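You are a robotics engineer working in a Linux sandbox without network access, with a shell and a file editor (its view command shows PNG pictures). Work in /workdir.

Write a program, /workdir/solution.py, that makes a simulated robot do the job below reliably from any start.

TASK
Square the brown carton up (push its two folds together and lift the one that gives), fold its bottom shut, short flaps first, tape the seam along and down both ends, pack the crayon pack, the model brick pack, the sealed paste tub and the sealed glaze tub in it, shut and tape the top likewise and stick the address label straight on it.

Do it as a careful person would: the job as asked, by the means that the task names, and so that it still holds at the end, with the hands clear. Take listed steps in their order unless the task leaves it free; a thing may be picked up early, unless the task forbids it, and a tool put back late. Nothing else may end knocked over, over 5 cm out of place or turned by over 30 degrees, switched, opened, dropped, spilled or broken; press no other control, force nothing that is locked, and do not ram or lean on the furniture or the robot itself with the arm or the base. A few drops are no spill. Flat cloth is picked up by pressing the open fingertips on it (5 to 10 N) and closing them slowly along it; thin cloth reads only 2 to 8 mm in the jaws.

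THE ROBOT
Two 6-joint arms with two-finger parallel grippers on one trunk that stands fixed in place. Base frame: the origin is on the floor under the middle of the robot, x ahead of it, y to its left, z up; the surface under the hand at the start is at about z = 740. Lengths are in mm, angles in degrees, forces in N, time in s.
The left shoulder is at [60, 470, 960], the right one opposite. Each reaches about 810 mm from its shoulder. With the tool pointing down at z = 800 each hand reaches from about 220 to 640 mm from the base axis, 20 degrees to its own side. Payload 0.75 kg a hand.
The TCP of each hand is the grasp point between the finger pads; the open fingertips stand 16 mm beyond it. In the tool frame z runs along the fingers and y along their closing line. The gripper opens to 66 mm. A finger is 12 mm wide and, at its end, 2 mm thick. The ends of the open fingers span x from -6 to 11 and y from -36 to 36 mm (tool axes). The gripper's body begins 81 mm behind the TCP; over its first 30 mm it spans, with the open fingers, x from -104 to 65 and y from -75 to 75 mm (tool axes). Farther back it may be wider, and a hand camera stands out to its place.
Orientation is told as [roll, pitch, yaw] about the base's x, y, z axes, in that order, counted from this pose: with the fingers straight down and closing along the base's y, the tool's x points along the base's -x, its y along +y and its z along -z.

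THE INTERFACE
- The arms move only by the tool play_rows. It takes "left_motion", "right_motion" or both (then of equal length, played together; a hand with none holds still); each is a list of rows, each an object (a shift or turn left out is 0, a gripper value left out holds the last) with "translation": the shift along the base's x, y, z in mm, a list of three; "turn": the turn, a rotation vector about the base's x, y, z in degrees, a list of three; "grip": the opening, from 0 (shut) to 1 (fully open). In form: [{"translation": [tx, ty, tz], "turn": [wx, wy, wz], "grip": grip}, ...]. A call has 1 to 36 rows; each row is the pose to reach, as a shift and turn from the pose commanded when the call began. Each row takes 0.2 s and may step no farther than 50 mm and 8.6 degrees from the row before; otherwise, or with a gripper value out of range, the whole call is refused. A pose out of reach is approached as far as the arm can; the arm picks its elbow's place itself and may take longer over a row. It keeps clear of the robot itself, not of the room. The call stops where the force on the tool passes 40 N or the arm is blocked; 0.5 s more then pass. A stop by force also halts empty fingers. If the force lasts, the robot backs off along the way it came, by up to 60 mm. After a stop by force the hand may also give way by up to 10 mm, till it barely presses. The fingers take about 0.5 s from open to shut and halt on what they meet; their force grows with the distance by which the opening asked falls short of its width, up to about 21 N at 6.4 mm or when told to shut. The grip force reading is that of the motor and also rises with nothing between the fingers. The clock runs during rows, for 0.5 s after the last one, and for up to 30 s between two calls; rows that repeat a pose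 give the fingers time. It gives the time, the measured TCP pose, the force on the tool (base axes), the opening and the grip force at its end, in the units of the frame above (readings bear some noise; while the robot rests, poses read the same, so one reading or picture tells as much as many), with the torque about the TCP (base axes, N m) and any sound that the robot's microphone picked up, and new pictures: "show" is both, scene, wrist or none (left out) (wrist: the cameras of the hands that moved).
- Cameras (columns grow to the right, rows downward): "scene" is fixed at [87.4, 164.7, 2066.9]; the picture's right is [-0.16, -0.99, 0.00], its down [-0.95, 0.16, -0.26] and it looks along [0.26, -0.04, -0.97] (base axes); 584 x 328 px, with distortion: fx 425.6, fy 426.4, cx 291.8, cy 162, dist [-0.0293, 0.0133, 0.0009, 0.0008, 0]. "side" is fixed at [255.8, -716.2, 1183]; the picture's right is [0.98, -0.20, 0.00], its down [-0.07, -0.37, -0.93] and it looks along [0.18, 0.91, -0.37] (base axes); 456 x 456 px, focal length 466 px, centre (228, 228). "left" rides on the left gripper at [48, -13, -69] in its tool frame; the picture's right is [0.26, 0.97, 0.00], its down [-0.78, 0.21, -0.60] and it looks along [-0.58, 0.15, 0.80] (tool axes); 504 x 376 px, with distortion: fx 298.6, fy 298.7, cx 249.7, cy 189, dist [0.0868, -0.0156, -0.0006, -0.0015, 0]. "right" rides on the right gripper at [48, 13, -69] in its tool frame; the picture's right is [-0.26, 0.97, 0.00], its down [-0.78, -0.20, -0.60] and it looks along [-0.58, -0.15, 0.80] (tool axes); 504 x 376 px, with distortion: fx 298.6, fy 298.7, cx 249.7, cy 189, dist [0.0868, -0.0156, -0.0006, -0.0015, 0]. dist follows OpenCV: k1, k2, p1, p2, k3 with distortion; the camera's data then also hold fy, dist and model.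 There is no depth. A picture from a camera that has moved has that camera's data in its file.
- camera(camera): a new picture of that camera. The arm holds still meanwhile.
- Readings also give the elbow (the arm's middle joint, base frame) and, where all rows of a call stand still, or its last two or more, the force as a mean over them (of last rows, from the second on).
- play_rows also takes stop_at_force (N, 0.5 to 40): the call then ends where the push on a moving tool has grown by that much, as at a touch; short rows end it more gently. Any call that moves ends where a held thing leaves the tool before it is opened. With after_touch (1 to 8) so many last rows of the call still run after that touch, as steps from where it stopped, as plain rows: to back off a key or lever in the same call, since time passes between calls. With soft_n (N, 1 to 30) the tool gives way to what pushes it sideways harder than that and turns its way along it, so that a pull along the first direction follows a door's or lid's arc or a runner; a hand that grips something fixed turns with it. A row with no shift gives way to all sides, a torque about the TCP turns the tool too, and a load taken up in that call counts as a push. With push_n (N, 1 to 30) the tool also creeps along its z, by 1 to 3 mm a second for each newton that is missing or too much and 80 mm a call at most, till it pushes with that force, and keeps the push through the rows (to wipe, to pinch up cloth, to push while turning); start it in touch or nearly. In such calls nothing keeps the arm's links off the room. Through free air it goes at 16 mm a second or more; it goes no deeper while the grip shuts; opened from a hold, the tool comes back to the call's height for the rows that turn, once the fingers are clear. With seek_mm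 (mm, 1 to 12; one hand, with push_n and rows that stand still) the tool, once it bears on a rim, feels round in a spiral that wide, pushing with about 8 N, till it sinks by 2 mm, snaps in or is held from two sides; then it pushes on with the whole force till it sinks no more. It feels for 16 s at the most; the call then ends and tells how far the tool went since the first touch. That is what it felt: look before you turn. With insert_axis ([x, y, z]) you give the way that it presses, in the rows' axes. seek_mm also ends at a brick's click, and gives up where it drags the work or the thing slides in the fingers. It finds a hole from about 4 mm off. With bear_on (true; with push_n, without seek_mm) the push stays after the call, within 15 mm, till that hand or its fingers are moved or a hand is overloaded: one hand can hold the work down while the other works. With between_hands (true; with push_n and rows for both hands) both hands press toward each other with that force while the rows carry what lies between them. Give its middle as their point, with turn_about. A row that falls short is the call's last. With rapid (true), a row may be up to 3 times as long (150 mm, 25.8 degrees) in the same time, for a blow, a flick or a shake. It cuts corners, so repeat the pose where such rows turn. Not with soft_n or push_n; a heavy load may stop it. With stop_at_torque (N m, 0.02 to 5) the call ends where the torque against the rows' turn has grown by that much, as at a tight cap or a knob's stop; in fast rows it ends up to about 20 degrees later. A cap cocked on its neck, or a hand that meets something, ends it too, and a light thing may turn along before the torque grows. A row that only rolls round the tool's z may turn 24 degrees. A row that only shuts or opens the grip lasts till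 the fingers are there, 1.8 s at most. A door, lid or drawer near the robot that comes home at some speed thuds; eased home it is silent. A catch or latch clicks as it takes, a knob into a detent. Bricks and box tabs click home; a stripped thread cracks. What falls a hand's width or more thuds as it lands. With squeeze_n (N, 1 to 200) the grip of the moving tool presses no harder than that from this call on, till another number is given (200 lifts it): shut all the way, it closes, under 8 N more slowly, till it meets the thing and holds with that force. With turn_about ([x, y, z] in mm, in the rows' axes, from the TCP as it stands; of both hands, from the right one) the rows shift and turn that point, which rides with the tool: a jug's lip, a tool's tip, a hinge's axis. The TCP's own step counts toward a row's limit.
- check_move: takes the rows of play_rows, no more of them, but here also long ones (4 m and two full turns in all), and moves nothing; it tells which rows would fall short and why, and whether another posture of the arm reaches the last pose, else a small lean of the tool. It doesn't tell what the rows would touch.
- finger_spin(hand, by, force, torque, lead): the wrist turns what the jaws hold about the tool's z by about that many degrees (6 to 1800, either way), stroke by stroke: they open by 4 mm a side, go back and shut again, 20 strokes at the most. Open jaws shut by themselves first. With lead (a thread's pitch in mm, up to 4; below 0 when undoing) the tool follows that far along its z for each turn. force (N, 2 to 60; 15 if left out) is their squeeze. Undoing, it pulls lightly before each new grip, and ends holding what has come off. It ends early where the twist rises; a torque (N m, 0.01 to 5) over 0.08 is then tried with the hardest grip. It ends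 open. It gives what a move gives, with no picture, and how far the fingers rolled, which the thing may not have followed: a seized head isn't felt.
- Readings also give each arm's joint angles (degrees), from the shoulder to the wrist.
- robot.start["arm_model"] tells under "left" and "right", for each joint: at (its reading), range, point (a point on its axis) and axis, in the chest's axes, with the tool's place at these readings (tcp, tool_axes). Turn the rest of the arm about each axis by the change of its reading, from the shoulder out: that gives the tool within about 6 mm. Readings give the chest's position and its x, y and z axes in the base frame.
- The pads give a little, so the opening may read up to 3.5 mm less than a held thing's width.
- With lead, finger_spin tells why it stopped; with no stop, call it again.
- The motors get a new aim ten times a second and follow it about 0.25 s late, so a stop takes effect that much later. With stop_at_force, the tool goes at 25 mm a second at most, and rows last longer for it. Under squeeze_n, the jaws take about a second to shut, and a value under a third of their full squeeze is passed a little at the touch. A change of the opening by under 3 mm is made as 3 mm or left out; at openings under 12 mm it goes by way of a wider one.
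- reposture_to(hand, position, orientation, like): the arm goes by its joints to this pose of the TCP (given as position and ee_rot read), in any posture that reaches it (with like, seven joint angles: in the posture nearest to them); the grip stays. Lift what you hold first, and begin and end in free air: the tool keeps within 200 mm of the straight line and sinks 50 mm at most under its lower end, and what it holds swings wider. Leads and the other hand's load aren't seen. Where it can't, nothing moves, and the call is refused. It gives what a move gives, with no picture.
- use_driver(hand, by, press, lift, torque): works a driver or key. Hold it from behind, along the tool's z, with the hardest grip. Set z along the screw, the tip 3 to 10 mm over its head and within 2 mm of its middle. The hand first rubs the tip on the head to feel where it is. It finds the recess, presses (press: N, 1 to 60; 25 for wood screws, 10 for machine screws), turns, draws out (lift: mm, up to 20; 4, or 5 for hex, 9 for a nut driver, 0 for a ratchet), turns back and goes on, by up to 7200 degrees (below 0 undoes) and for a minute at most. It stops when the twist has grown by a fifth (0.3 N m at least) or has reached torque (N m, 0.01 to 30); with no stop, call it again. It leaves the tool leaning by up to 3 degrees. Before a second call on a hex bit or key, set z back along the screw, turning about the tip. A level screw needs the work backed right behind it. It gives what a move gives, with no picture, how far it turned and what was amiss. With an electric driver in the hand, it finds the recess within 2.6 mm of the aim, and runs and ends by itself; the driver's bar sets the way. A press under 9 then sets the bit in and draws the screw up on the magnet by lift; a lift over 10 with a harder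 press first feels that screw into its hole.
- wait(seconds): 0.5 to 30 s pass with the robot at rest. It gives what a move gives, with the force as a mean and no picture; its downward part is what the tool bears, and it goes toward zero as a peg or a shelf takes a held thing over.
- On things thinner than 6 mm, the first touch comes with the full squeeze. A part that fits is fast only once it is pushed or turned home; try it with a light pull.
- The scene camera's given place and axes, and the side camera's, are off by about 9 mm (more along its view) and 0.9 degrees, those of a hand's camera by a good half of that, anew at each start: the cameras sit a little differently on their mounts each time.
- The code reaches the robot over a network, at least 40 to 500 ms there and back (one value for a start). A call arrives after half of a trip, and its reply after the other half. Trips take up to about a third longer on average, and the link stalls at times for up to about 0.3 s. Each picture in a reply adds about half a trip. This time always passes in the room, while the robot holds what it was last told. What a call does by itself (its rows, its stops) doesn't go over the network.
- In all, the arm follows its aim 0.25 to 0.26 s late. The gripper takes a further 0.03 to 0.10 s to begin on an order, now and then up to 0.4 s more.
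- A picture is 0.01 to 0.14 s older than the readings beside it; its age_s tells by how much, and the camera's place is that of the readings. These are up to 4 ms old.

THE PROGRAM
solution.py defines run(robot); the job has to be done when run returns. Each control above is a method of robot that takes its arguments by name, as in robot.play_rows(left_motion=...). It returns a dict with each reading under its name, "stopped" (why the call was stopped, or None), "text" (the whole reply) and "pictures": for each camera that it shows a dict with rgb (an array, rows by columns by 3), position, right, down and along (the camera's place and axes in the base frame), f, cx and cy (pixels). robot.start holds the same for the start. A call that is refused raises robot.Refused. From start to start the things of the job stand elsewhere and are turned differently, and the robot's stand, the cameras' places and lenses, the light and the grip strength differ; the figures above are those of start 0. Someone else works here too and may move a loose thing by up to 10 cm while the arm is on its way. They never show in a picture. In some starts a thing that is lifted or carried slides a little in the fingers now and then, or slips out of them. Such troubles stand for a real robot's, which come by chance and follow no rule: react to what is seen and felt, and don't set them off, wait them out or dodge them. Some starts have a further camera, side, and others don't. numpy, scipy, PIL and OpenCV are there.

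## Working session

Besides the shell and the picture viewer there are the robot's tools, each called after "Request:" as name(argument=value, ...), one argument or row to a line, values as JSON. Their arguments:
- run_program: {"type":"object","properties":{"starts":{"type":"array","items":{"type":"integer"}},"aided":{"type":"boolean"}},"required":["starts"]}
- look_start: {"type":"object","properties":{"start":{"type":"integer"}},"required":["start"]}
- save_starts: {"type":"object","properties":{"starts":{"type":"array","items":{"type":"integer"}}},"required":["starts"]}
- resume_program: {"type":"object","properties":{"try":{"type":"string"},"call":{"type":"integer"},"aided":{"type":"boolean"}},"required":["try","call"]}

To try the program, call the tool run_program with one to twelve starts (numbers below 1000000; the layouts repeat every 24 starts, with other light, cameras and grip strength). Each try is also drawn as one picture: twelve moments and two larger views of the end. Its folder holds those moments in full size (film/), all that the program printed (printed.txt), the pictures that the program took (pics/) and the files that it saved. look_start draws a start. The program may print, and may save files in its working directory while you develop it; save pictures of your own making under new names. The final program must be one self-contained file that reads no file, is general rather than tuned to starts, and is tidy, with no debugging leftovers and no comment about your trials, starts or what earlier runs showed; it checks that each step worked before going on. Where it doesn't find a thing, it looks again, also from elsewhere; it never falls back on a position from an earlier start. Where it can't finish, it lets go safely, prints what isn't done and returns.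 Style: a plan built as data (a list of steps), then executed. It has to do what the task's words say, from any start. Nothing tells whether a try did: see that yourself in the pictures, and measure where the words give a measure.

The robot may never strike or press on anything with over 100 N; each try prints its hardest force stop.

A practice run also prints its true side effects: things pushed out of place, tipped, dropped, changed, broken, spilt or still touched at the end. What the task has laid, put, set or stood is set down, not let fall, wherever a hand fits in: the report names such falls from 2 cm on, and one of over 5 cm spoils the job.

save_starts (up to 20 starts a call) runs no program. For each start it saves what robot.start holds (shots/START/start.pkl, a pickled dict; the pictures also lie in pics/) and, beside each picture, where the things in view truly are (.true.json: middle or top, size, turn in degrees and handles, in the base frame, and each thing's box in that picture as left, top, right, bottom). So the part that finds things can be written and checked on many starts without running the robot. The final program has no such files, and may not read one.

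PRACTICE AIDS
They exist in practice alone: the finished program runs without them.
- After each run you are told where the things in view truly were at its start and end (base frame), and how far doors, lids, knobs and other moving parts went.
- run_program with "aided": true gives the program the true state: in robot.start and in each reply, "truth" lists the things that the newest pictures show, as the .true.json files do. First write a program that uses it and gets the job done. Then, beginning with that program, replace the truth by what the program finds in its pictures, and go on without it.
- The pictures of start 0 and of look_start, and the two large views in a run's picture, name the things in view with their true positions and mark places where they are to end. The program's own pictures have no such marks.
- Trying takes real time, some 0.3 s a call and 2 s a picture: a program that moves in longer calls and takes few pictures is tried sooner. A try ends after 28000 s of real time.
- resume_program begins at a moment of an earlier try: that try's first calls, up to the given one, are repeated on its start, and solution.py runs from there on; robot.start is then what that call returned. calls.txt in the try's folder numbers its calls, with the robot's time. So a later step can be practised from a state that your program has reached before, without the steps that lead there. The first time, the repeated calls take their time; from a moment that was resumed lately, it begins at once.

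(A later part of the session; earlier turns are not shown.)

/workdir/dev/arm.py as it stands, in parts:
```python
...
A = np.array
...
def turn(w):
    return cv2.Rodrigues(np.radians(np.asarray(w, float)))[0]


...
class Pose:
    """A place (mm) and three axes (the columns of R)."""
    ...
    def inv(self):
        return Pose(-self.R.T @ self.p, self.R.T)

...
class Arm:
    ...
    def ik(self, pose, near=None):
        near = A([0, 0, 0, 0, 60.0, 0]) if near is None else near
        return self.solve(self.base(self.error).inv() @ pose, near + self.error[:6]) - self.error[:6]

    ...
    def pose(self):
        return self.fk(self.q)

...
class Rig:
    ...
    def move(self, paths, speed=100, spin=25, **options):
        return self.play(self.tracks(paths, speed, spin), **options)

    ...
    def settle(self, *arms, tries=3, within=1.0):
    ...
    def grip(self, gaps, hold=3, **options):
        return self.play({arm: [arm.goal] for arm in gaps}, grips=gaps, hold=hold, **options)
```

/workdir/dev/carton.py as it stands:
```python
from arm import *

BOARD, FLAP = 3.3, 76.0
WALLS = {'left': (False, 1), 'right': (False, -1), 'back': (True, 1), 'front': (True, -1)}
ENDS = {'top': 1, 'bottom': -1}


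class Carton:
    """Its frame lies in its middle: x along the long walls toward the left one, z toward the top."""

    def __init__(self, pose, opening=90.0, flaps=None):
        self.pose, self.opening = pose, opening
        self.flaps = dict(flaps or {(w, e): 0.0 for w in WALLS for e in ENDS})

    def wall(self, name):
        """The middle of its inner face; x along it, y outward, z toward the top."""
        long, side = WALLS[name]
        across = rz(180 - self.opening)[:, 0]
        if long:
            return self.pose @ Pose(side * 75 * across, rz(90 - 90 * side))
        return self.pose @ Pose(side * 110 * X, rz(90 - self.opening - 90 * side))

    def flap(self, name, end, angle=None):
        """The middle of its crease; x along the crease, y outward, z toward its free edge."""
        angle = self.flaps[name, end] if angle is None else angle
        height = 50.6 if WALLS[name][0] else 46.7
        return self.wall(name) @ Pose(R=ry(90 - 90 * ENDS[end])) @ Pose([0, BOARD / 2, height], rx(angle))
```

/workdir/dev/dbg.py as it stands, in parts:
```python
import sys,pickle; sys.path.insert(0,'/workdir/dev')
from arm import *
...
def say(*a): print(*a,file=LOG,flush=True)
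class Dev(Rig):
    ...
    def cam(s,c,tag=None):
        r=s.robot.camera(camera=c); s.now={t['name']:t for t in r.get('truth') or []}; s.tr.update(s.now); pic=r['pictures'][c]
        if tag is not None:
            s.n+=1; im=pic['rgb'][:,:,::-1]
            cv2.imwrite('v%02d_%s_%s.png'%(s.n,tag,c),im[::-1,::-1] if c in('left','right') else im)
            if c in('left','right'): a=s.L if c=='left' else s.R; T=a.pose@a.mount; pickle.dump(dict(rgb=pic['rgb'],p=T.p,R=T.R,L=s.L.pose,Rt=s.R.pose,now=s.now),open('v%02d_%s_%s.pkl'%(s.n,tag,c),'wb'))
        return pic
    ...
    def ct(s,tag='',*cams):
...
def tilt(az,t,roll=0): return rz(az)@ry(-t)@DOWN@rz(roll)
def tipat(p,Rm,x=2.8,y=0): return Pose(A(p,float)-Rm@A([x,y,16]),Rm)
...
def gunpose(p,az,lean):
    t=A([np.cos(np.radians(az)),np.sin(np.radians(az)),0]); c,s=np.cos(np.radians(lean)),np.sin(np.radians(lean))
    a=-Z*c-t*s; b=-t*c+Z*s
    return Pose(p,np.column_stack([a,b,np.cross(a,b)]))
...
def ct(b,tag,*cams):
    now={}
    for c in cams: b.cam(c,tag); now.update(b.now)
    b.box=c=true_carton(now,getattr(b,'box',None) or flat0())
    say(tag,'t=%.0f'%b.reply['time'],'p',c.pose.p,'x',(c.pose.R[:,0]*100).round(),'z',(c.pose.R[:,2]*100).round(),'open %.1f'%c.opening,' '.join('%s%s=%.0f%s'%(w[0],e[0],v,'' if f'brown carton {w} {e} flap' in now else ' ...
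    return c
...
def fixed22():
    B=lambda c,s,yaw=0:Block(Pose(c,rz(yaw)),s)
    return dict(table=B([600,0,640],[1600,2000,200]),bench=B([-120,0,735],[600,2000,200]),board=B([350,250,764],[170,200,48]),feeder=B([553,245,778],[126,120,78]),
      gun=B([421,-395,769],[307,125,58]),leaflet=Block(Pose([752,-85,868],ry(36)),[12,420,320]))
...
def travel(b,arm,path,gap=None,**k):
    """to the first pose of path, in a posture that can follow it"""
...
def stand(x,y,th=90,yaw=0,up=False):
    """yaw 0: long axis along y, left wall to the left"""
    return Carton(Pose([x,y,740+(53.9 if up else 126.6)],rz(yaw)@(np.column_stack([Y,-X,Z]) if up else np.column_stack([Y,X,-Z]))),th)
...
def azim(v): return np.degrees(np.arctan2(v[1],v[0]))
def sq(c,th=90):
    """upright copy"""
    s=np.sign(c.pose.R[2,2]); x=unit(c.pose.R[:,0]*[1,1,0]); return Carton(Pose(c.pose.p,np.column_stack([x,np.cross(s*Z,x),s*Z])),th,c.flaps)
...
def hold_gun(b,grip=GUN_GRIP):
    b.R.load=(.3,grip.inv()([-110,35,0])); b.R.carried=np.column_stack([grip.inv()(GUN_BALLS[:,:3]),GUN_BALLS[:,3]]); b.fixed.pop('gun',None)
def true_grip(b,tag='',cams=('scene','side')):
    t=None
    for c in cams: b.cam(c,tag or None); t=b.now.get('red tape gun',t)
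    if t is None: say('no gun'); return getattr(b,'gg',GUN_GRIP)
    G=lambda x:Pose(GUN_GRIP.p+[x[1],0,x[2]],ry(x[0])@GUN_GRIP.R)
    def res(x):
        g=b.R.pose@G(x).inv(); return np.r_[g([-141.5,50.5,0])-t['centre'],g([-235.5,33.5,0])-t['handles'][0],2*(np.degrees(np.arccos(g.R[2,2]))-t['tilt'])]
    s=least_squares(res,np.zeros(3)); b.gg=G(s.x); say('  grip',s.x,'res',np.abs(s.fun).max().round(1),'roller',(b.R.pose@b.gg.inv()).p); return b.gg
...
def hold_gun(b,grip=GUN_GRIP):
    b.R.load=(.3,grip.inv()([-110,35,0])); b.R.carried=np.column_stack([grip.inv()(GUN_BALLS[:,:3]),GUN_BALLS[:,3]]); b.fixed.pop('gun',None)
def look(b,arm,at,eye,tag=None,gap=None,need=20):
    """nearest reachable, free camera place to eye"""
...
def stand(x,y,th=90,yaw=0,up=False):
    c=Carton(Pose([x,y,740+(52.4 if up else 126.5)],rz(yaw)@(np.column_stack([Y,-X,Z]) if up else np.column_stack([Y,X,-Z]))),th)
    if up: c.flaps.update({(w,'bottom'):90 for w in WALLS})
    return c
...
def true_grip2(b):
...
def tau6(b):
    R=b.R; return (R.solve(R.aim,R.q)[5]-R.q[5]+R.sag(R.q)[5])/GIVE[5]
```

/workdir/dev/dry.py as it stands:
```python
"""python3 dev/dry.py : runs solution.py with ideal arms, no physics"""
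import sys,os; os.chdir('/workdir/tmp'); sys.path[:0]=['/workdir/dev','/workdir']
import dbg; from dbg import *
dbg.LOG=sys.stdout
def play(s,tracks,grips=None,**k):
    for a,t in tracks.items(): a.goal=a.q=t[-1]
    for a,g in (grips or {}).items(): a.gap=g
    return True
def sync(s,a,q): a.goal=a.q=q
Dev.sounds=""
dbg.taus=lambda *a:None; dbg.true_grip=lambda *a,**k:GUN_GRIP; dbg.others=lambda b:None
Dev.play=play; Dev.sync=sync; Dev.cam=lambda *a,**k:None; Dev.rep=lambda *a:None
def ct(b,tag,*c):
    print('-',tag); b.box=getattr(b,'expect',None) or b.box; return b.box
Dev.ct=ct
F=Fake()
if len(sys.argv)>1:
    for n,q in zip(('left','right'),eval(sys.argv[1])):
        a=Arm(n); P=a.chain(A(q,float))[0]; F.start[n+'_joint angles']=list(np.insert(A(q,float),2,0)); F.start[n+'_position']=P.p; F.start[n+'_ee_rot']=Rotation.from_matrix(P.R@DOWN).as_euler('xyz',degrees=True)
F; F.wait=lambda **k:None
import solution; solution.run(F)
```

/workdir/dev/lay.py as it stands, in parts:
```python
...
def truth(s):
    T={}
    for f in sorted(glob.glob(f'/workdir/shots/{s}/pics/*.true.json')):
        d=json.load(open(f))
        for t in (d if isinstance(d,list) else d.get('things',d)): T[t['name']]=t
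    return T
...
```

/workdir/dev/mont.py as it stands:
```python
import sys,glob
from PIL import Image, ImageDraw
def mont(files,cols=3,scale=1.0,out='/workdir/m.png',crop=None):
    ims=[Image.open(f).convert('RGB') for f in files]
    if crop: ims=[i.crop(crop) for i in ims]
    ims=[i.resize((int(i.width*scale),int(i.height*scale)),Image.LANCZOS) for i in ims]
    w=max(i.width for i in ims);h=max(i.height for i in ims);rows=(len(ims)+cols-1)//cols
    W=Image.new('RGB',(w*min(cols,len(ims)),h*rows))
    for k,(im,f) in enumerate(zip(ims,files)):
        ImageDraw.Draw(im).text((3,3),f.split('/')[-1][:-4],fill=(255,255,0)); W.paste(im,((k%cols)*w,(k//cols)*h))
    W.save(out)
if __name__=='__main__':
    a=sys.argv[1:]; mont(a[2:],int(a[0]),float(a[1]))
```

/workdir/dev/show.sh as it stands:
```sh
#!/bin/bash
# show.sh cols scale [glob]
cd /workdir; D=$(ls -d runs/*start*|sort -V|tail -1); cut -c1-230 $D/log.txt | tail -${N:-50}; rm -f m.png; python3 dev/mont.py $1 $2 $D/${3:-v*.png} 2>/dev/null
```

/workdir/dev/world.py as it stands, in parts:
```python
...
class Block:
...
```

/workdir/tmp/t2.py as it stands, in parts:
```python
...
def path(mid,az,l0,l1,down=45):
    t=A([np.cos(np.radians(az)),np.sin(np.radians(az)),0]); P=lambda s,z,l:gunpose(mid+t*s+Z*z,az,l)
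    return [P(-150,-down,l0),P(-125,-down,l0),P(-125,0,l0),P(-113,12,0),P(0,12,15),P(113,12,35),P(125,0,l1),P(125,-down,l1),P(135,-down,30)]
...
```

```bash
cd /workdir; cat > solution.py <<'E'
import sys; sys.path.insert(0,'/workdir/dev')
from dbg import *
def run(robot):
    b=Dev(robot); b.box=stand(416,-127,90,24,True); b.fixed=fixed22(); L,R=b.arms; b.fixed['board']=Block(Pose([350,250,744]),[170,200,8]); b.box.flaps.update({('back','top'):90,('front','top'):90,('left','top'):90,('right','top'):90})
    hold_gun(b); c=sq(b.ct('start','side')); az=azim(c.pose.R[:,0]); t=c.pose.R[:,0]; n=np.cross(t,Z); mid=c.pose.p+Z*52.3
    g=true_grip(b); R.point=g.inv().p; W=125.3; b.gx=np.zeros(4)
    def P(s,z,l,st=0):
        G=gunpose(mid+t*s+Z*z,az,l); return Pose(G.p,turn(t*st)@G.R)@g
    R.force=-Z*7; b.sync(R,R.ik(P(108,12,34),R.q)); L.force=-Z*26; b.sync(L,L.q)
    H2=lambda z,back=0:tipat(mid+t*55+n*56+Z*z,tilt(-106,62,0),7.7)@Pose([0,0,-back])
    def st(tag):
        s=b.sounds; gg,x=true_grip2(b) if hasattr(robot,'camera') else (g,0); p=(R.pose@g.inv()).p-mid; G=R.pose@gg.inv(); k=G.p-mid
        say(tag,'s %.0f n %.0f z %.1f | %.0f %.1f lean %.0f'%(p@t,p@n,p[2],k@t,k[2],np.degrees(np.arctan2(-G.R[:,0]@t,-G.R[2,0]))),'pry %.0f gap %.1f tau %.2f'%(b.gx[3],R.gap,tau6(b) if hasattr(robot,'camera') else 0),s.replace('heard: ',' ')); return s
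    st('a'); b.move({R:P(120,8,36)},speed=15,forces={R:-Z*4}); st('b')
    for z,l,sr,f in((-1,45,0,1.5),(-2,62,0,2),(-4,78,0,3),(-6,78,0,7),(-20,78,2,7),(-38,77,5,7),(-55,76,7,7)): b.move({R:P(W,z,l,sr)},speed=20,spin=12,forces={R:-t*f}); st('z%d l%d'%(z,l))
    b.ct('down','side','scene')
    for l in (60,50,44,38,32,26):
        b.move({R:P(W+2,-55,l,max(0,l-50)*.25)},speed=20,spin=10,forces={R:-t*3})
        if 'snap' in st('l%d'%l): break
    b.move({R:P(W+25,-50,l)},speed=30,forces={R:0*t}); st('off')
    b.move({L:H2(25,60)},speed=40,forces={L:0*Z}); b.travel(L,tipat([480,420,950],tilt(-30,10,0)))
    b.move({R:[P(W+25,30,30),P(0,80,0)]},speed=60); st('clear'); R.point=A([2.8,0,16])
    G=Pose([562.5,-445.5,769])@g; b.travel(R,[G+[0,0,80],G+[0,0,5]]); b.move({R:G+[0,0,20]},speed=50); b.move({R:G},speed=20); R.load=None; R.carried=np.zeros((0,4)); b.grip({R:50}); b.move({R:R.target+[0,0,110]}); b.fixed['gun']=fixed22()['gun']
    w=mid+t*113.3-Z*25; b.look(L,w,w+t*130+n*20+Z*125,"wall",gap=66); b.ct('taped','side','scene')
E
python3 dev/dry.py "[[38,59,52,66,65,-101],[50,30,80,80,90,100]]" | tail -3
```

```text
  travel l 1 [ 53.  30.  79.   1.  66. -39.] [ 53.  30.  79.   1.  66. -39.] clear 72 left
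   off [0. 0. 0. 0. 0. 0.]
- taped
```

Request:
resume_program(
  try="062_start22",
  call=901,
  aided=true,
)

```text
start 22: the program ran to its end; ended at 1505 s after 52 calls; force stops 0; side effects: none; picture: runs/067_start22/film.png
truly, at the start (base frame, mm): crayon pack middle [305.0, 290.0, 758.0], turned -90.0 degrees; brown carton inside top [350.0, -10.0, 818.0], turned -90.0 degrees; model brick pack middle [395.0, 200.0, 765.0], turned -90.0 degrees; sealed paste tub middle [395.0, 310.0, 768.0], turned -90.0 degrees; sealed glaze tub middle [305.0, 182.0, 767.0], turned -90.0 degrees; address label middle [529.0, 245.0, 815.0], turned -90.0 degrees; label feeder middle [555.0, 245.0, 777.0], turned -90.0 degrees; brown carton left bottom flap middle [310.0, 25.0, 748.0], turned to 0.0 degrees (shut 90.0, open 0.0); brown carton front bottom flap middle [306.0, -10.0, 742.0], turned to 0.0 degrees (shut 90.0, open 0.0); brown carton left wall middle [395.0, 25.0, 748.0], turned to 2.0 degrees (shut 90.0, open 0.0); order parts board middle [350.0, 250.0, 744.0], turned -90.0 degrees; brown carton back wall middle [395.0, -160.0, 751.0], turned to 178.0 degrees (shut 90.0, open 0.0); brown carton back bottom flap middle [306.0, -160.0, 751.0], turned to 0.0 degrees (shut 90.0, open 0.0); brown carton left top flap middle [480.0, 25.0, 748.0], turned to 0.0 degrees (shut 90.0, open 0.0); brown carton front top flap middle [484.0, -10.0, 742.0], turned to 0.0 degrees (shut 90.0, open 0.0); brown carton right bottom flap middle [310.0, -195.0, 744.0], turned to -0.0 degrees (shut 90.0, open 0.0)
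truly, at the end (base frame, mm): brown carton middle [488.0, -100.0, 792.0], turned -67.0 degrees; crayon pack middle [305.0, 288.0, 758.0], turned -91.0 degrees; address label middle [529.0, 245.0, 815.0], turned -90.0 degrees; red tape gun middle [423.0, -395.0, 769.0], turned 1.0 degrees; brown carton left wall middle [372.0, -25.0, 792.0], turned to 92.3 degrees (shut 90.0, open 0.0); brown carton left top flap middle [386.0, -60.0, 839.0], turned to 90.7 degrees (shut 90.0, open 0.0); brown carton left bottom flap middle [386.0, -60.0, 745.0], turned to 89.7 degrees (shut 90.0, open 0.0); brown carton back top flap middle [380.0, -140.0, 843.0], turned to 89.9 degrees (shut 90.0, open 0.0); brown carton front top flap middle [453.0, -115.0, 843.0], turned to 90.4 degrees (shut 90.0, open 0.0); brown carton right wall middle [461.0, -230.0, 792.0], turned to 92.3 degrees (shut 90.0, open 0.0); brown carton right top flap middle [447.0, -194.0, 837.0], turned to 93.5 degrees (shut 90.0, open 0.0); brown carton back wall middle [345.0, -155.0, 792.0], turned to 87.7 degrees (shut 90.0, open 0.0); order parts board middle [350.0, 250.0, 744.0], turned -90.0 degrees; brown carton front bottom flap middle [453.0, -115.0, 742.0], turned to 90.0 degrees (shut 90.0, open 0.0); folded t-shirt middle [420.0, -663.0, 771.0], turned -89.0 degrees; folded t-shirt middle [429.0, -658.0, 750.0], turned -91.0 degrees
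truly, parts that move: brown carton left bottom flap turns from 90 (shut) to 0 (open) degrees: 0 at the start, 0 to 89.7 on the way, 89.7 at the end; brown carton front bottom flap turns from 90 (shut) to 0 (open) degrees: 0 at the start, 0 to 90 on the way, 90 at the end; brown carton left wall turns from 90 (shut) to 0 (open) degrees: 2 at the start, 2 to 92.4 on the way, 92.3 at the end; brown carton back wall turns from 90 (shut) to 0 (open) degrees: 178 at the start, 87.6 to 178 on the way, 87.7 at the end; brown carton back bottom flap turns from 90 (shut) to 0 (open) degrees: 0 at the start, 0 to 0 on the way, 0 at the end; brown carton left top flap turns from 90 (shut) to 0 (open) degrees: 0 at the start, 0 to 90.8 on the way, 90.7 at the end; brown carton front top flap turns from 90 (shut) to 0 (open) degrees: 0 at the start, 0 to 90.4 on the way, 90.4 at the end; brown carton right bottom flap turns from 90 (shut) to 0 (open) degrees: -0 at the start, -0 to -0 on the way, -0 at the end
```

```bash
cd /workdir; dev/show.sh 3 0.9 'v0[2-5]*.png'
```

```text
start t=1426 p [ 416.1 -126.7  792.4] x [-40.  92.  -0.] z [ -0.   0. 100.] open 92.4 lt=91 lb=90? rt=94 rb=90? bt=90 bb=90? ft=90 fb=90 rms 0.3
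  grip [1.5 3.9 0.7] res 1.0 roller [364.8 -27.3 855. ]
a s 123 n -5 z 4.2 | 121 4.3 lean 30 pry -1 gap 21.9 tau -0.22 
b s 128 n -5 z -3.4 | 126 -3.3 lean 34 pry -1 gap 21.9 tau -0.27 
z-1 l45 s 127 n -2 z -6.3 | 126 -6.4 lean 44 pry -0 gap 21.9 tau -0.38 
z-2 l62 s 127 n -2 z -9.4 | 126 -10.5 lean 61 pry 0 gap 21.9 tau -0.50  rip
z-4 l78 s 126 n -2 z -13.3 | 125 -13.7 lean 77 pry 0 gap 21.9 tau -0.51 
z-6 l78 s 125 n -0 z -8.9 | 126 -13.2 lean 77 pry 1 gap 21.9 tau -0.54 
z-20 l78 s 125 n -1 z -20.1 | 125 -24.0 lean 77 pry 1 gap 21.9 tau -0.51  rip
z-38 l77 s 124 n -2 z -38.4 | 124 -40.9 lean 77 pry 1 gap 21.9 tau -0.50  rip
z-55 l76 s 124 n -2 z -51.2 | 126 -55.9 lean 76 pry 2 gap 21.9 tau -0.43  snap, rip
down t=1449 p [ 416.5 -127.3  792.4] x [-40.  92.  -0.] z [ -0.  -0. 100.] open 92.3 lt=91 lb=90? rt=94 rb=90? bt=90 bb=90? ft=90 fb=90 rms 0.2
l60 s 124 n -1 z -57.3 | 126 -60.3 lean 60 pry 1 gap 22.1 tau -0.21 
l50 s 124 n -1 z -58.1 | 126 -60.9 lean 50 pry 1 gap 22.1 tau -0.32 
l44 s 123 n -1 z -59.0 | 127 -61.6 lean 43 pry 2 gap 22.1 tau -0.41 
l38 s 124 n -2 z -57.5 | 128 -60.2 lean 37 pry 2 gap 22.1 tau -0.41  snap
off s 152 n -3 z -55.4 | 156 -58.0 lean 36 pry 2 gap 22.1 tau -0.14 
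  travel l 1 [  6.  10.  95.   2.  69. -27.] [  6.  10.  95.   2.  69. -27.] clear 146 bench
   off [-0.  -0.1  0.1  0.  -0.4 -0. ]
clear s 3 n -1 z 75.9 | 8 76.5 lean -2 pry 1 gap 22.1 tau -0.13 
  travel r 2 [   8.    9.  124.    4.   48. -168.] [   8.   21.  126.    4.   34. -168.] clear 73 table
   off [-0.1  0.2 -0.  -0.   0.   0. ]
  look cost 0
  travel l 1 [ 53.  30.  79.   1.  66. -40.] [ 53.  30.  79.   1.  66. -40.] clear 74 left
   off [ 0.   0.1  0.1 -0.2 -0.1 -0. ]
taped t=1504 p [ 416.5 -127.4  792.4] x [-40.  92.  -0.] z [ -0.  -0. 100.] open 92.3 lt=91 lb=90 rt=94 rb=90? bt=90 bb=90? ft=90 fb=90 rms 0.2
```

View /workdir/m.png

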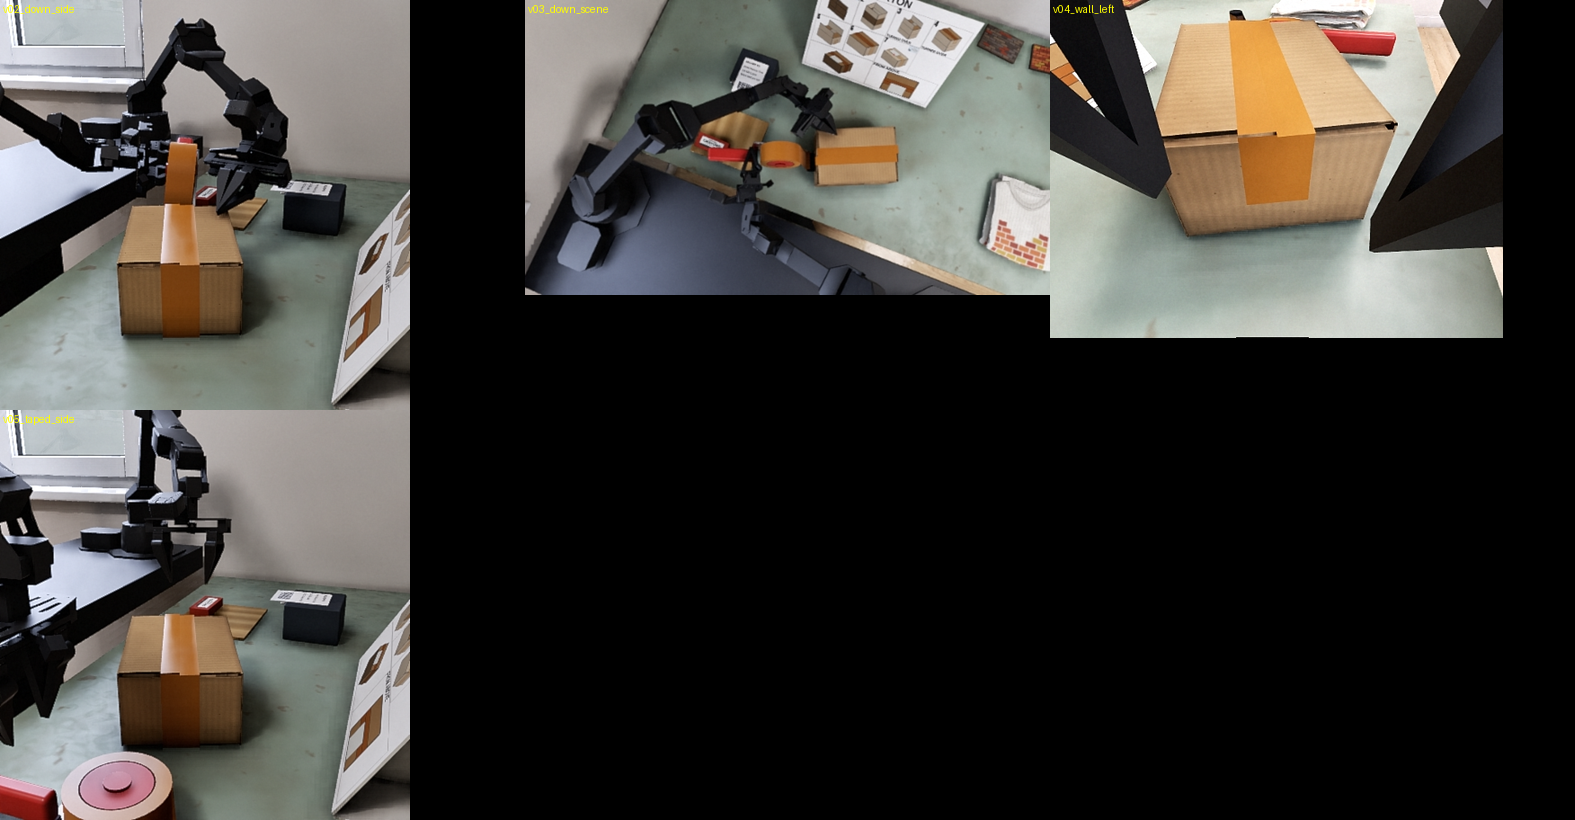

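```bash
cd /workdir
python3 -c "
import cv2
im=cv2.imread('runs/067_start22/v04_wall_left.png'); c=im[110:260,180:320]
c=cv2.resize(c,None,fx=5,fy=5,interpolation=cv2.INTER_CUBIC); cv2.imwrite('m.png',c)"; tail -8 runs/067_start22/calls.txt; grep -n "snap" runs/06[01]_start22/log.txt | cut -c1-150; sed -n 1,30p runs/061_start22/log.txt | cut -c1-120; cat runs/061_start22/solution.py
```

```text
946 1495.1 s play_rows
947 1497.3 s play_rows
948 1499.6 s play_rows
949 1503.6 s play_rows
950 1504.4 s reposture_to
951 1504.5 s camera
952 1504.6 s camera
953 1504.7 s camera
runs/061_start22/log.txt:10:z-46 s -124 n 3 z -46 | -127 -52 pry -2 gap 21.9 tau 0.65  snap, rip
start t=1332 p [ 415.9 -126.9  792.3] x [-40.  92.  -0.] z [ -0.   0. 100.] open 92.4 lt=91 lb=90 rt=94 rb=90? bt=90 bb=
  grip [-1.3  3.1  2.3] res 0.6 roller [ 489.  -281.8  817.7]
  grip [-1.4  3.1  2.4] res 1.3 roller [ 472.1 -252.7  788.5]
near s -138 n 2 z -56 | -139 -58 pry -1 gap 21.9 tau 0.07 
touch s -127 n 5 z -53 | -128 -56 pry -1 gap 21.9 tau 0.03 
on2 s -126 n 4 z -53 | -127 -55 pry -1 gap 21.9 tau 0.19 
on4 s -126 n 4 z -52 | -128 -56 pry -1 gap 21.9 tau 0.35 
on5 s -126 n 4 z -52 | -127 -56 pry -1 gap 21.9 tau 0.45 
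on6 s -126 n 4 z -52 | -127 -56 pry -1 gap 21.9 tau 0.53  rip
z-46 s -124 n 3 z -46 | -127 -52 pry -2 gap 21.9 tau 0.65  snap, rip
z-36 s -125 n 2 z -36 | -128 -42 pry -2 gap 21.9 tau 0.61 
z-26 s -125 n 2 z -27 | -127 -33 pry -2 gap 21.9 tau 0.59 
z-16 s -125 n 2 z -15 | -127 -23 pry -2 gap 21.9 tau 0.46 
z-6 s -126 n 2 z -8 | -127 -16 pry -2 gap 21.9 tau 0.55  rip
z2 s -126 n 3 z -2 | -126 -9 pry -2 gap 21.9 tau 0.56 
e30 s -113 n 0 z 16 | -115 8 pry -2 gap 21.9 tau 0.01  rip
e60 s -104 n -1 z 19 | -107 13 pry -2 gap 21.9 tau -0.02 
e90 s -101 n -3 z 13 | -103 11 pry -1 gap 21.9 tau -0.36 
s-100 s -98 n -1 z 11 | -99 11 pry -0 gap 21.9 tau -0.69 
s-80 s -79 n -2 z 11 | -79 11 pry 0 gap 21.9 tau -0.52  rip
s-60 s -57 n -1 z 11 | -57 11 pry 0 gap 21.9 tau -0.30  rip, rip
s-40 s -36 n -2 z 11 | -35 12 pry 0 gap 21.9 tau -0.26  rip
s-20 s -16 n -3 z 11 | -17 11 pry -0 gap 21.9 tau -0.23  rip
import sys; sys.path.insert(0,'/workdir/dev')
from dbg import *
def run(robot):
    b=Dev(robot); b.box=stand(416,-127,90,24,True); b.fixed=fixed22(); L,R=b.arms; b.fixed['board']=Block(Pose([350,250,744]),[170,200,8]); b.box.flaps.update({('back','top'):90,('front','top'):90,('left','top'):90,('right','top'):90})
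    hold_gun(b); b.sync(R,R.q); c=sq(b.ct('start','scene','side')); az=azim(c.pose.R[:,0]); t=c.pose.R[:,0]; n=np.cross(t,Z); mid=c.pose.p+Z*52.3
    g=true_grip(b); R.point=g.inv().p; P=lambda s,z,l:gunpose(mid+t*s+Z*z,az,l)@g; W=125.3; b.gx=np.zeros(4)
    def st(tag):
        s=b.sounds; gg,x=true_grip2(b) if hasattr(robot,'camera') else (g,0); p=(R.pose@g.inv()).p-mid; k=(R.pose@gg.inv()).p-mid
        say(tag,'s %.0f n %.0f z %.0f | %.0f %.0f'%(p@t,p@n,p[2],k@t,k[2]),'pry %.0f gap %.1f tau %.2f'%(b.gx[3],R.gap,tau6(b)),s.replace('heard: ',' '))
    b.move({R:[P(-170,-30,-45),P(-W-12,-56,-48)]}); b.settle(R); g=true_grip(b); R.point=g.inv().p; st('near')
    b.move({R:P(-W,-56,-48)},speed=15); st('touch')
    for f in(2,4,5,6,7):
        b.move({R:P(-W,-56,-48)},forces={R:t*f},hold=2); st('on%d'%f)
        if 'rip' in b.sounds: break
    for z,l in((-46,-50),(-36,-54),(-26,-58),(-16,-62),(-6,-66),(2,-68)): b.move({R:P(-W,z,l)},speed=20); st('z%d'%z)
    for a,l,F in((30,-62,t*f),(60,-45,t*f*.7),(90,-25,t*3-Z*5)):
        u=np.radians(a); b.move({R:P(-113.3-12*np.cos(u),12*np.sin(u),l)},speed=15,forces={R:F}); st('e%d'%a)
    for s,l in((-100,-15),(-80,-10),(-60,-5),(-40,0),(-20,0)): b.move({R:P(s,12,l)},speed=25,forces={R:t*2-Z*12}); st('s%d'%s)
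    b.cam('left','top'); b.cam('side','top')
```

View /workdir/m.png

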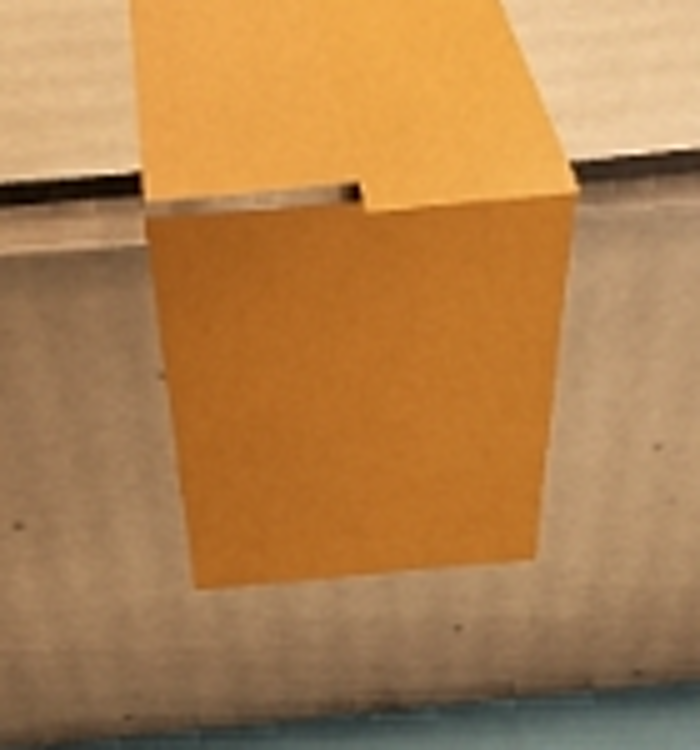

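```bash
cd /workdir
python3 -c "
import cv2
im=cv2.imread('runs/067_start22/film.png'); print(im.shape); h=im.shape[0]; cv2.imwrite('m.png',im[int(h*.55):])"
cat dev/lay.py | head -20; python3 - <<'E'
import sys; sys.path.insert(0,'/workdir/dev')
from lay import truth
for s in range(24):
    T=truth(s); print(s,[(k[:12],T[k].get('centre'),T[k].get('yaw')) for k in T if 'label' in k])
E
```

```text
(1000, 1280, 3)
import json,glob,numpy as np,cv2
def truth(s):
    T={}
    for f in sorted(glob.glob(f'/workdir/shots/{s}/pics/*.true.json')):
        d=json.load(open(f))
        for t in (d if isinstance(d,list) else d.get('things',d)): T[t['name']]=t
    return T
def rect(c,size,yaw):
    a=np.radians(yaw);u=np.array([np.cos(a),np.sin(a)]);v=np.array([-u[1],u[0]])
    return np.array([np.array(c[:2])+u*size[0]/2*i+v*size[1]/2*j for i,j in((1,1),(1,-1),(-1,-1),(-1,1))])
if __name__=='__main__':
    W=np.full((6*230,4*340,3),255,np.uint8); names=set()
    for s in range(24):
        T=truth(s); im=np.full((230,340,3),255,np.uint8); k=.28
        P=lambda p:np.int32(np.c_[170-np.atleast_2d(p)[:,1]*k,230-(np.atleast_2d(p)[:,0]-50)*k])
        for n,t in T.items():
            names.add(n)
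            if n=='brown carton inside':
                a=np.radians(t['yaw']);u=np.array([np.cos(a),np.sin(a)]);v=np.array([-u[1],u[0]])
                c=np.array(t['top'][:2])+u*75+v*45
0 [('address labe', [533.0, 363.0, 815.0], -101.0), ('label feeder', [558.0, 357.0, 777.0], -101.0)]
1 [('address labe', [521.0, 242.0, 815.0], -82.0), ('label feeder', [547.0, 246.0, 777.0], -82.0)]
2 [('address labe', [633.0, 278.0, 815.0], -81.0), ('label feeder', [658.0, 282.0, 777.0], -81.0)]
3 [('address labe', [628.0, 316.0, 815.0], -110.0), ('label feeder', [653.0, 307.0, 777.0], -110.0)]
4 [('address labe', [612.0, 302.0, 815.0], -73.0), ('label feeder', [637.0, 310.0, 777.0], -73.0)]
5 [('address labe', [498.0, 278.0, 815.0], -90.0), ('label feeder', [524.0, 278.0, 777.0], -90.0)]
6 [('address labe', [570.0, 243.0, 815.0], -72.0), ('label feeder', [595.0, 251.0, 777.0], -72.0)]
7 [('address labe', [577.0, 250.0, 815.0], -112.0), ('label feeder', [601.0, 240.0, 777.0], -112.0)]
8 [('address labe', [499.0, 320.0, 815.0], -101.0), ('label feeder', [524.0, 315.0, 777.0], -101.0)]
9 [('address labe', [599.0, 303.0, 815.0], -73.0), ('label feeder', [624.0, 311.0, 777.0], -73.0)]
10 [('address labe', [624.0, 297.0, 815.0], -92.0), ('label feeder', [650.0, 296.0, 777.0], -92.0)]
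11 [('address labe', [523.0, 280.0, 815.0], -77.0), ('label feeder', [548.0, 286.0, 777.0], -77.0)]
12 [('address labe', [575.0, 241.0, 815.0], -121.0), ('label feeder', [597.0, 227.0, 777.0], -121.0)]
13 [('address labe', [494.0, 231.0, 815.0], -96.0), ('label feeder', [520.0, 228.0, 777.0], -96.0)]
14 [('address labe', [497.0, 281.0, 815.0], -101.0), ('label feeder', [522.0, 277.0, 777.0], -101.0)]
15 [('address labe', [614.0, 288.0, 815.0], -93.0), ('label feeder', [640.0, 287.0, 777.0], -93.0)]
16 [('address labe', [517.0, 331.0, 815.0], -108.0), ('label feeder', [542.0, 323.0, 777.0], -108.0)]
17 [('address labe', [529.0, 245.0, 815.0], -90.0), ('label feeder', [555.0, 245.0, 777.0], -90.0)]
18 [('address labe', [529.0, 230.0, 815.0], -94.0)]
19 [('address labe', [626.0, 292.0, 815.0], -98.0), ('label feeder', [651.0, 288.0, 777.0], -98.0)]
20 [('address labe', [629.0, 245.0, 815.0], -90.0)]
21 [('address labe', [632.0, 270.0, 815.0], -108.0)]
22 [('address labe', [529.0, 245.0, 815.0], -90.0), ('label feeder', [555.0, 245.0, 777.0], -90.0)]
23 [('address labe', [529.0, 245.0, 815.0], -90.0), ('label feeder', [555.0, 245.0, 777.0], -90.0)]
```

View /workdir/m.png

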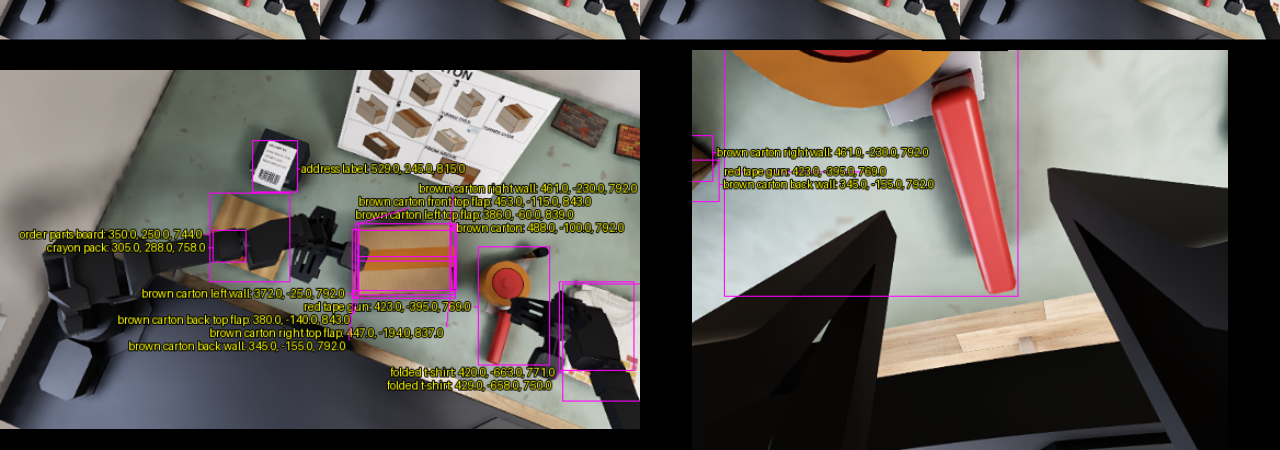

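```bash
cd /workdir; grep -n "def look" -A16 dev/dbg.py | sed -n 5,30p; grep -n "def travel" -A14 dev/dbg.py; grep -n "def fixed22" -A6 dev/dbg.py;  grep -n "def postures" -A18 dev/dbg.py; grep -n "def space" -A6 dev/dbg.py
cat > solution.py <<'E'
import sys; sys.path.insert(0,'/workdir/dev')
from dbg import *
def run(robot):
    b=Dev(robot); b.box=stand(416,-127,90,24,True); b.fixed=fixed22(); L,R=b.arms; b.fixed['board']=Block(Pose([350,250,744]),[170,200,8]); b.box.flaps.update({('back','top'):90,('front','top'):90,('left','top'):90,('right','top'):90})
    b.sync(L,L.q); b.sync(R,R.q)
    def lab(tag,*cams):
        for c in cams: b.cam(c,tag)
        say(tag,b.sounds,'gap',L.gap,'tip',L.pose([2.8,0,16]),b.tr.get('address label'))
    H=lambda d,z=0,p=15:tipat([472+d,245,815+z],tilt(0,90-p,90))
    b.travel(L,[H(-40,5),H(17)],gap=30); b.move({L:H(-8)}); b.settle(L); lab('before','left')
    b.move({L:H(17)},speed=25); b.settle(L); b.grip({L:0},hold=4); lab('pinched','left','side')
    b.move({L:H(0,6)},speed=15); lab('p1','side'); b.move({L:H(-30,15)},speed=20); lab('p2','side'); b.move({L:H(-100,60)},speed=40); lab('p3','side','left')
    b.move({L:H(-100,150,25)},speed=40); lab('p4','side','left')
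E
python3 dev/dry.py "[[53,30,79,1,66,-40],[8,12,118,5,58,-169]]" | tail -12
```

```text
41-    t=A([np.cos(np.radians(az)),np.sin(np.radians(az)),0]); c,s=np.cos(np.radians(lean)),np.sin(np.radians(lean))
42-    a=-Z*c-t*s; b=-t*c+Z*s
43-    return Pose(p,np.column_stack([a,b,np.cross(a,b)]))
44-from carton import *
45-def true_carton(now,prev):
46-    """least squares of the carton model on the truth of the newest pictures"""
47-    c=Carton(prev.pose,prev.opening,prev.flaps); obs=[]
48-    for n,t in now.items():
49-        w=n.split()[2:]
50-        if not n.startswith('brown carton') or 'now' not in t: continue
51-        if w[1]=='wall':
52-            c.opening=180-t['now'] if w[0]=='back' else t['now']; obs.append((w[0],None,t))
53-        else: c.flaps[w[0],w[1]]=t['now']; obs.append((w[0],w[1],t))
--
234:def look(b,arm,at,eye,tag=None,gap=None,need=20):
235-    """nearest reachable, free camera place to eye"""
236-    rng=np.random.default_rng(1); at=A(at,float); eye=A(eye,float); sp=space(b,arm,gap); best=None
237-    for i in range(600):
238-        k=i/600; d=rng.normal(size=3)*120*k; off=rng.normal(size=3)*60*k; roll=rng.normal()*70*k
239-        al=unit(at+off-eye-d); up=Z if abs(al[2])<.9 else X
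240-        P=lookpose(arm,eye+d,at+off,turn(al*roll)@up); cost=np.linalg.norm(d)+np.linalg.norm(off)*1.5+abs(roll)*.6
241-        if best and cost>=best[0]: continue
242-        try: qs=postures(arm,[P])
243-        except Unreachable: continue
244-        if any(room(q[0])>8 and sp.clearance(q[0])>need for q in qs): best=(cost,P)
245-    say('  look cost %.0f'%best[0]); b.travel(arm,best[1],gap=gap)
115:def travel(b,arm,path,gap=None,**k):
116-    """to the first pose of path, in a posture that can follow it"""
117-    if isinstance(path,Pose): path=[path]
118-    c=postures(arm,path)
119-    if not c: raise Unreachable('no posture '+str([arm.ik(p).round() for p in path]))
120-    qs=max(c,key=lambda qs:min(min(room(q) for q in qs),20)*10-np.abs(qs[0]-arm.goal).sum()*.1)
121-    sp=space(b,arm,gap,**k); way=sp.route(arm.goal,qs[0])
122-    d=sp.distances(qs[0]); say('  travel',arm.name[0],len(way),qs[0].round(),qs[-1].round(),'clear %.0f'%d.min(),sp.names[d.argmin()])
123-    if gap is not None: b.grip({arm:gap},hold=3)
124-    for q in way: b.swing({arm:q})
125-    say('   off',arm.q-arm.goal); b.sync(arm,way[-1])
126-def check(b,arm,path,gap,tag='',**k):
127-    try: c=postures(arm,path)
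128-    except Unreachable: c=[]
129-    sp=space(b,arm,gap,**k)
92:def fixed22():
93-    B=lambda c,s,yaw=0:Block(Pose(c,rz(yaw)),s)
94-    return dict(table=B([600,0,640],[1600,2000,200]),bench=B([-120,0,735],[600,2000,200]),board=B([350,250,764],[170,200,48]),feeder=B([553,245,778],[126,120,78]),
95-      gun=B([421,-395,769],[307,125,58]),leaflet=Block(Pose([752,-85,868],ry(36)),[12,420,320]))
96-def space(b,arm,gap=None,skip=(),box=None,other=True):
97-    bl=dict(getattr(b,'fixed',None) or fixed22()); box=box or getattr(b,'box',None)
98-    if box: bl.update(blocks_of(box))
109:def postures(arm,path):
110-    out=[]; q=arm.ik(path[0]); 
111-    for near in(q,A([*q[:3],wrap(q[3]+180),-q[4],wrap(q[5]+180)])):
112-        try: out.append(follow(arm,path,near))
113-        except Unreachable as e: pass
114-    return out
115-def travel(b,arm,path,gap=None,**k):
116-    """to the first pose of path, in a posture that can follow it"""
117-    if isinstance(path,Pose): path=[path]
118-    c=postures(arm,path)
119-    if not c: raise Unreachable('no posture '+str([arm.ik(p).round() for p in path]))
120-    qs=max(c,key=lambda qs:min(min(room(q) for q in qs),20)*10-np.abs(qs[0]-arm.goal).sum()*.1)
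121-    sp=space(b,arm,gap,**k); way=sp.route(arm.goal,qs[0])
122-    d=sp.distances(qs[0]); say('  travel',arm.name[0],len(way),qs[0].round(),qs[-1].round(),'clear %.0f'%d.min(),sp.names[d.argmin()])
123-    if gap is not None: b.grip({arm:gap},hold=3)
124-    for q in way: b.swing({arm:q})
125-    say('   off',arm.q-arm.goal); b.sync(arm,way[-1])
126-def check(b,arm,path,gap,tag='',**k):
127-    try: c=postures(arm,path)
96:def space(b,arm,gap=None,skip=(),box=None,other=True):
97-    bl=dict(getattr(b,'fixed',None) or fixed22()); box=box or getattr(b,'box',None)
98-    if box: bl.update(blocks_of(box))
99-    o=b.L if arm is b.R else b.R
100-    return Space(arm,{k:v for k,v in bl.items() if k not in skip},balls(o,o.goal,o.gap) if other else None,gap)
101-def follow(arm,path,near):
102-    qs=[arm.ik(path[0],near)]
  travel l 2 [  53.   35.  132.   53.  -64. -102.] [  45.   38.  124.   47.  -59. -105.] clear 18 bench
   off [0. 0. 0. 0. 0. 0.]
before  gap 30 tip [464. 245. 815.] None
pinched  gap 0 tip [489. 245. 815.] None
p1  gap 0 tip [472. 245. 821.] None
p2  gap 0 tip [442. 245. 830.] None
p3  gap 0 tip [372. 245. 875.] None
p4  gap 0 tip [372. 245. 965.] None
```

Request:
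resume_program(
  try="067_start22",
  call=953,
  aided=true,
)

```text
start 22: the program ran to its end; ended at 1545 s after 28 calls; force stops 0; side effects: post label is still touched; picture: runs/068_start22/film.png
truly, at the start (base frame, mm): crayon pack middle [305.0, 290.0, 758.0], turned -90.0 degrees; brown carton inside top [350.0, -10.0, 818.0], turned -90.0 degrees; model brick pack middle [395.0, 200.0, 765.0], turned -90.0 degrees; sealed paste tub middle [395.0, 310.0, 768.0], turned -90.0 degrees; sealed glaze tub middle [305.0, 182.0, 767.0], turned -90.0 degrees; address label middle [529.0, 245.0, 815.0], turned -90.0 degrees; label feeder middle [555.0, 245.0, 777.0], turned -90.0 degrees; brown carton left bottom flap middle [310.0, 25.0, 748.0], turned to 0.0 degrees (shut 90.0, open 0.0); brown carton front bottom flap middle [306.0, -10.0, 742.0], turned to 0.0 degrees (shut 90.0, open 0.0); brown carton left wall middle [395.0, 25.0, 748.0], turned to 2.0 degrees (shut 90.0, open 0.0); order parts board middle [350.0, 250.0, 744.0], turned -90.0 degrees; brown carton back wall middle [395.0, -160.0, 751.0], turned to 178.0 degrees (shut 90.0, open 0.0); brown carton back bottom flap middle [306.0, -160.0, 751.0], turned to 0.0 degrees (shut 90.0, open 0.0); brown carton left top flap middle [480.0, 25.0, 748.0], turned to 0.0 degrees (shut 90.0, open 0.0); brown carton front top flap middle [484.0, -10.0, 742.0], turned to 0.0 degrees (shut 90.0, open 0.0); brown carton right bottom flap middle [310.0, -195.0, 744.0], turned to -0.0 degrees (shut 90.0, open 0.0)
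truly, at the end (base frame, mm): brown carton middle [488.0, -100.0, 792.0], turned -67.0 degrees; crayon pack middle [305.0, 288.0, 758.0], turned -91.0 degrees; address label middle [400.0, 244.0, 935.0], turned -90.0 degrees; red tape gun middle [423.0, -395.0, 769.0], turned 1.0 degrees; brown carton right wall middle [461.0, -230.0, 792.0], turned to 92.3 degrees (shut 90.0, open 0.0); order parts board middle [350.0, 250.0, 744.0], turned -90.0 degrees; brown carton right top flap middle [447.0, -194.0, 837.0], turned to 93.5 degrees (shut 90.0, open 0.0); folded t-shirt middle [420.0, -663.0, 771.0], turned -89.0 degrees; brown carton back wall middle [345.0, -155.0, 792.0], turned to 87.7 degrees (shut 90.0, open 0.0); brown carton back top flap middle [380.0, -140.0, 843.0], turned to 89.9 degrees (shut 90.0, open 0.0); folded t-shirt middle [429.0, -658.0, 750.0], turned -91.0 degrees; label feeder middle [555.0, 245.0, 777.0], turned -90.0 degrees; brown carton front top flap middle [453.0, -115.0, 843.0], turned to 90.4 degrees (shut 90.0, open 0.0); brown carton left wall middle [372.0, -25.0, 792.0], turned to 92.3 degrees (shut 90.0, open 0.0); brown carton left top flap middle [386.0, -60.0, 839.0], turned to 90.7 degrees (shut 90.0, open 0.0); brown carton front bottom flap middle [453.0, -115.0, 742.0], turned to 90.0 degrees (shut 90.0, open 0.0)
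truly, parts that move: brown carton left bottom flap turns from 90 (shut) to 0 (open) degrees: 0 at the start, 0 to 0 on the way, 0 at the end; brown carton front bottom flap turns from 90 (shut) to 0 (open) degrees: 0 at the start, 0 to 90 on the way, 90 at the end; brown carton left wall turns from 90 (shut) to 0 (open) degrees: 2 at the start, 2 to 92.4 on the way, 92.3 at the end; brown carton back wall turns from 90 (shut) to 0 (open) degrees: 178 at the start, 87.6 to 178 on the way, 87.7 at the end; brown carton back bottom flap turns from 90 (shut) to 0 (open) degrees: 0 at the start, 0 to 0 on the way, 0 at the end; brown carton left top flap turns from 90 (shut) to 0 (open) degrees: 0 at the start, 0 to 90.8 on the way, 90.7 at the end; brown carton front top flap turns from 90 (shut) to 0 (open) degrees: 0 at the start, 0 to 90.4 on the way, 90.4 at the end; brown carton right bottom flap turns from 90 (shut) to 0 (open) degrees: -0 at the start, -0 to -0 on the way, -0 at the end
```

```bash
cd /workdir; dev/show.sh 4 0.8
```

```text
  travel l 2 [  53.   35.  132.   53.  -64. -102.] [  45.   38.  124.   47.  -59. -105.] clear 18 bench
   off [ 0.3  0.2 -0.2  0.4  0.2  0.2]
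before  gap 29.9 tip [464.5 243.9 814.5] {'name': 'address label', 'centre': [529.0, 245.0, 815.0], 'size': [76.0, 114.0, 0.0], 'yaw': -90.0, 'tilt': 0, 'foot_top_z': [814.0, 816.0]}
pinched  gap 0.0 tip [489.5 245.4 818.1] {'name': 'address label', 'centre': [529.0, 245.0, 820.0], 'size': [76.0, 114.0, 0.0], 'yaw': -90.0, 'tilt': 0, 'foot_top_z': [815.0, 824.0]}
p1  gap 0.0 tip [470.4 246.9 817.8] {'name': 'address label', 'centre': [510.0, 246.0, 820.0], 'size': [76.0, 114.0, 0.0], 'yaw': -90.0, 'tilt': 11, 'foot_top_z': [813.0, 826.0]}
p2  gap 0.0 tip [440.5 246.3 825.8] {'name': 'address label', 'centre': [480.0, 246.0, 824.0], 'size': [76.0, 114.0, 0.0], 'yaw': -90.0, 'tilt': 9, 'foot_top_z': [815.0, 833.0]}
p3  gap 0.0 tip [370.7 246.4 872. ] {'name': 'address label', 'centre': [405.0, 247.0, 852.0], 'size': [76.0, 114.0, 0.0], 'yaw': -90.0, 'tilt': 30, 'foot_top_z': [827.0, 878.0]}
p4  gap 0.0 tip [370.2 244.3 960.5] {'name': 'address label', 'centre': [400.0, 244.0, 935.0], 'size': [76.0, 114.0, 0.0], 'yaw': -90.0, 'tilt': 39, 'foot_top_z': [901.0, 969.0]}
```

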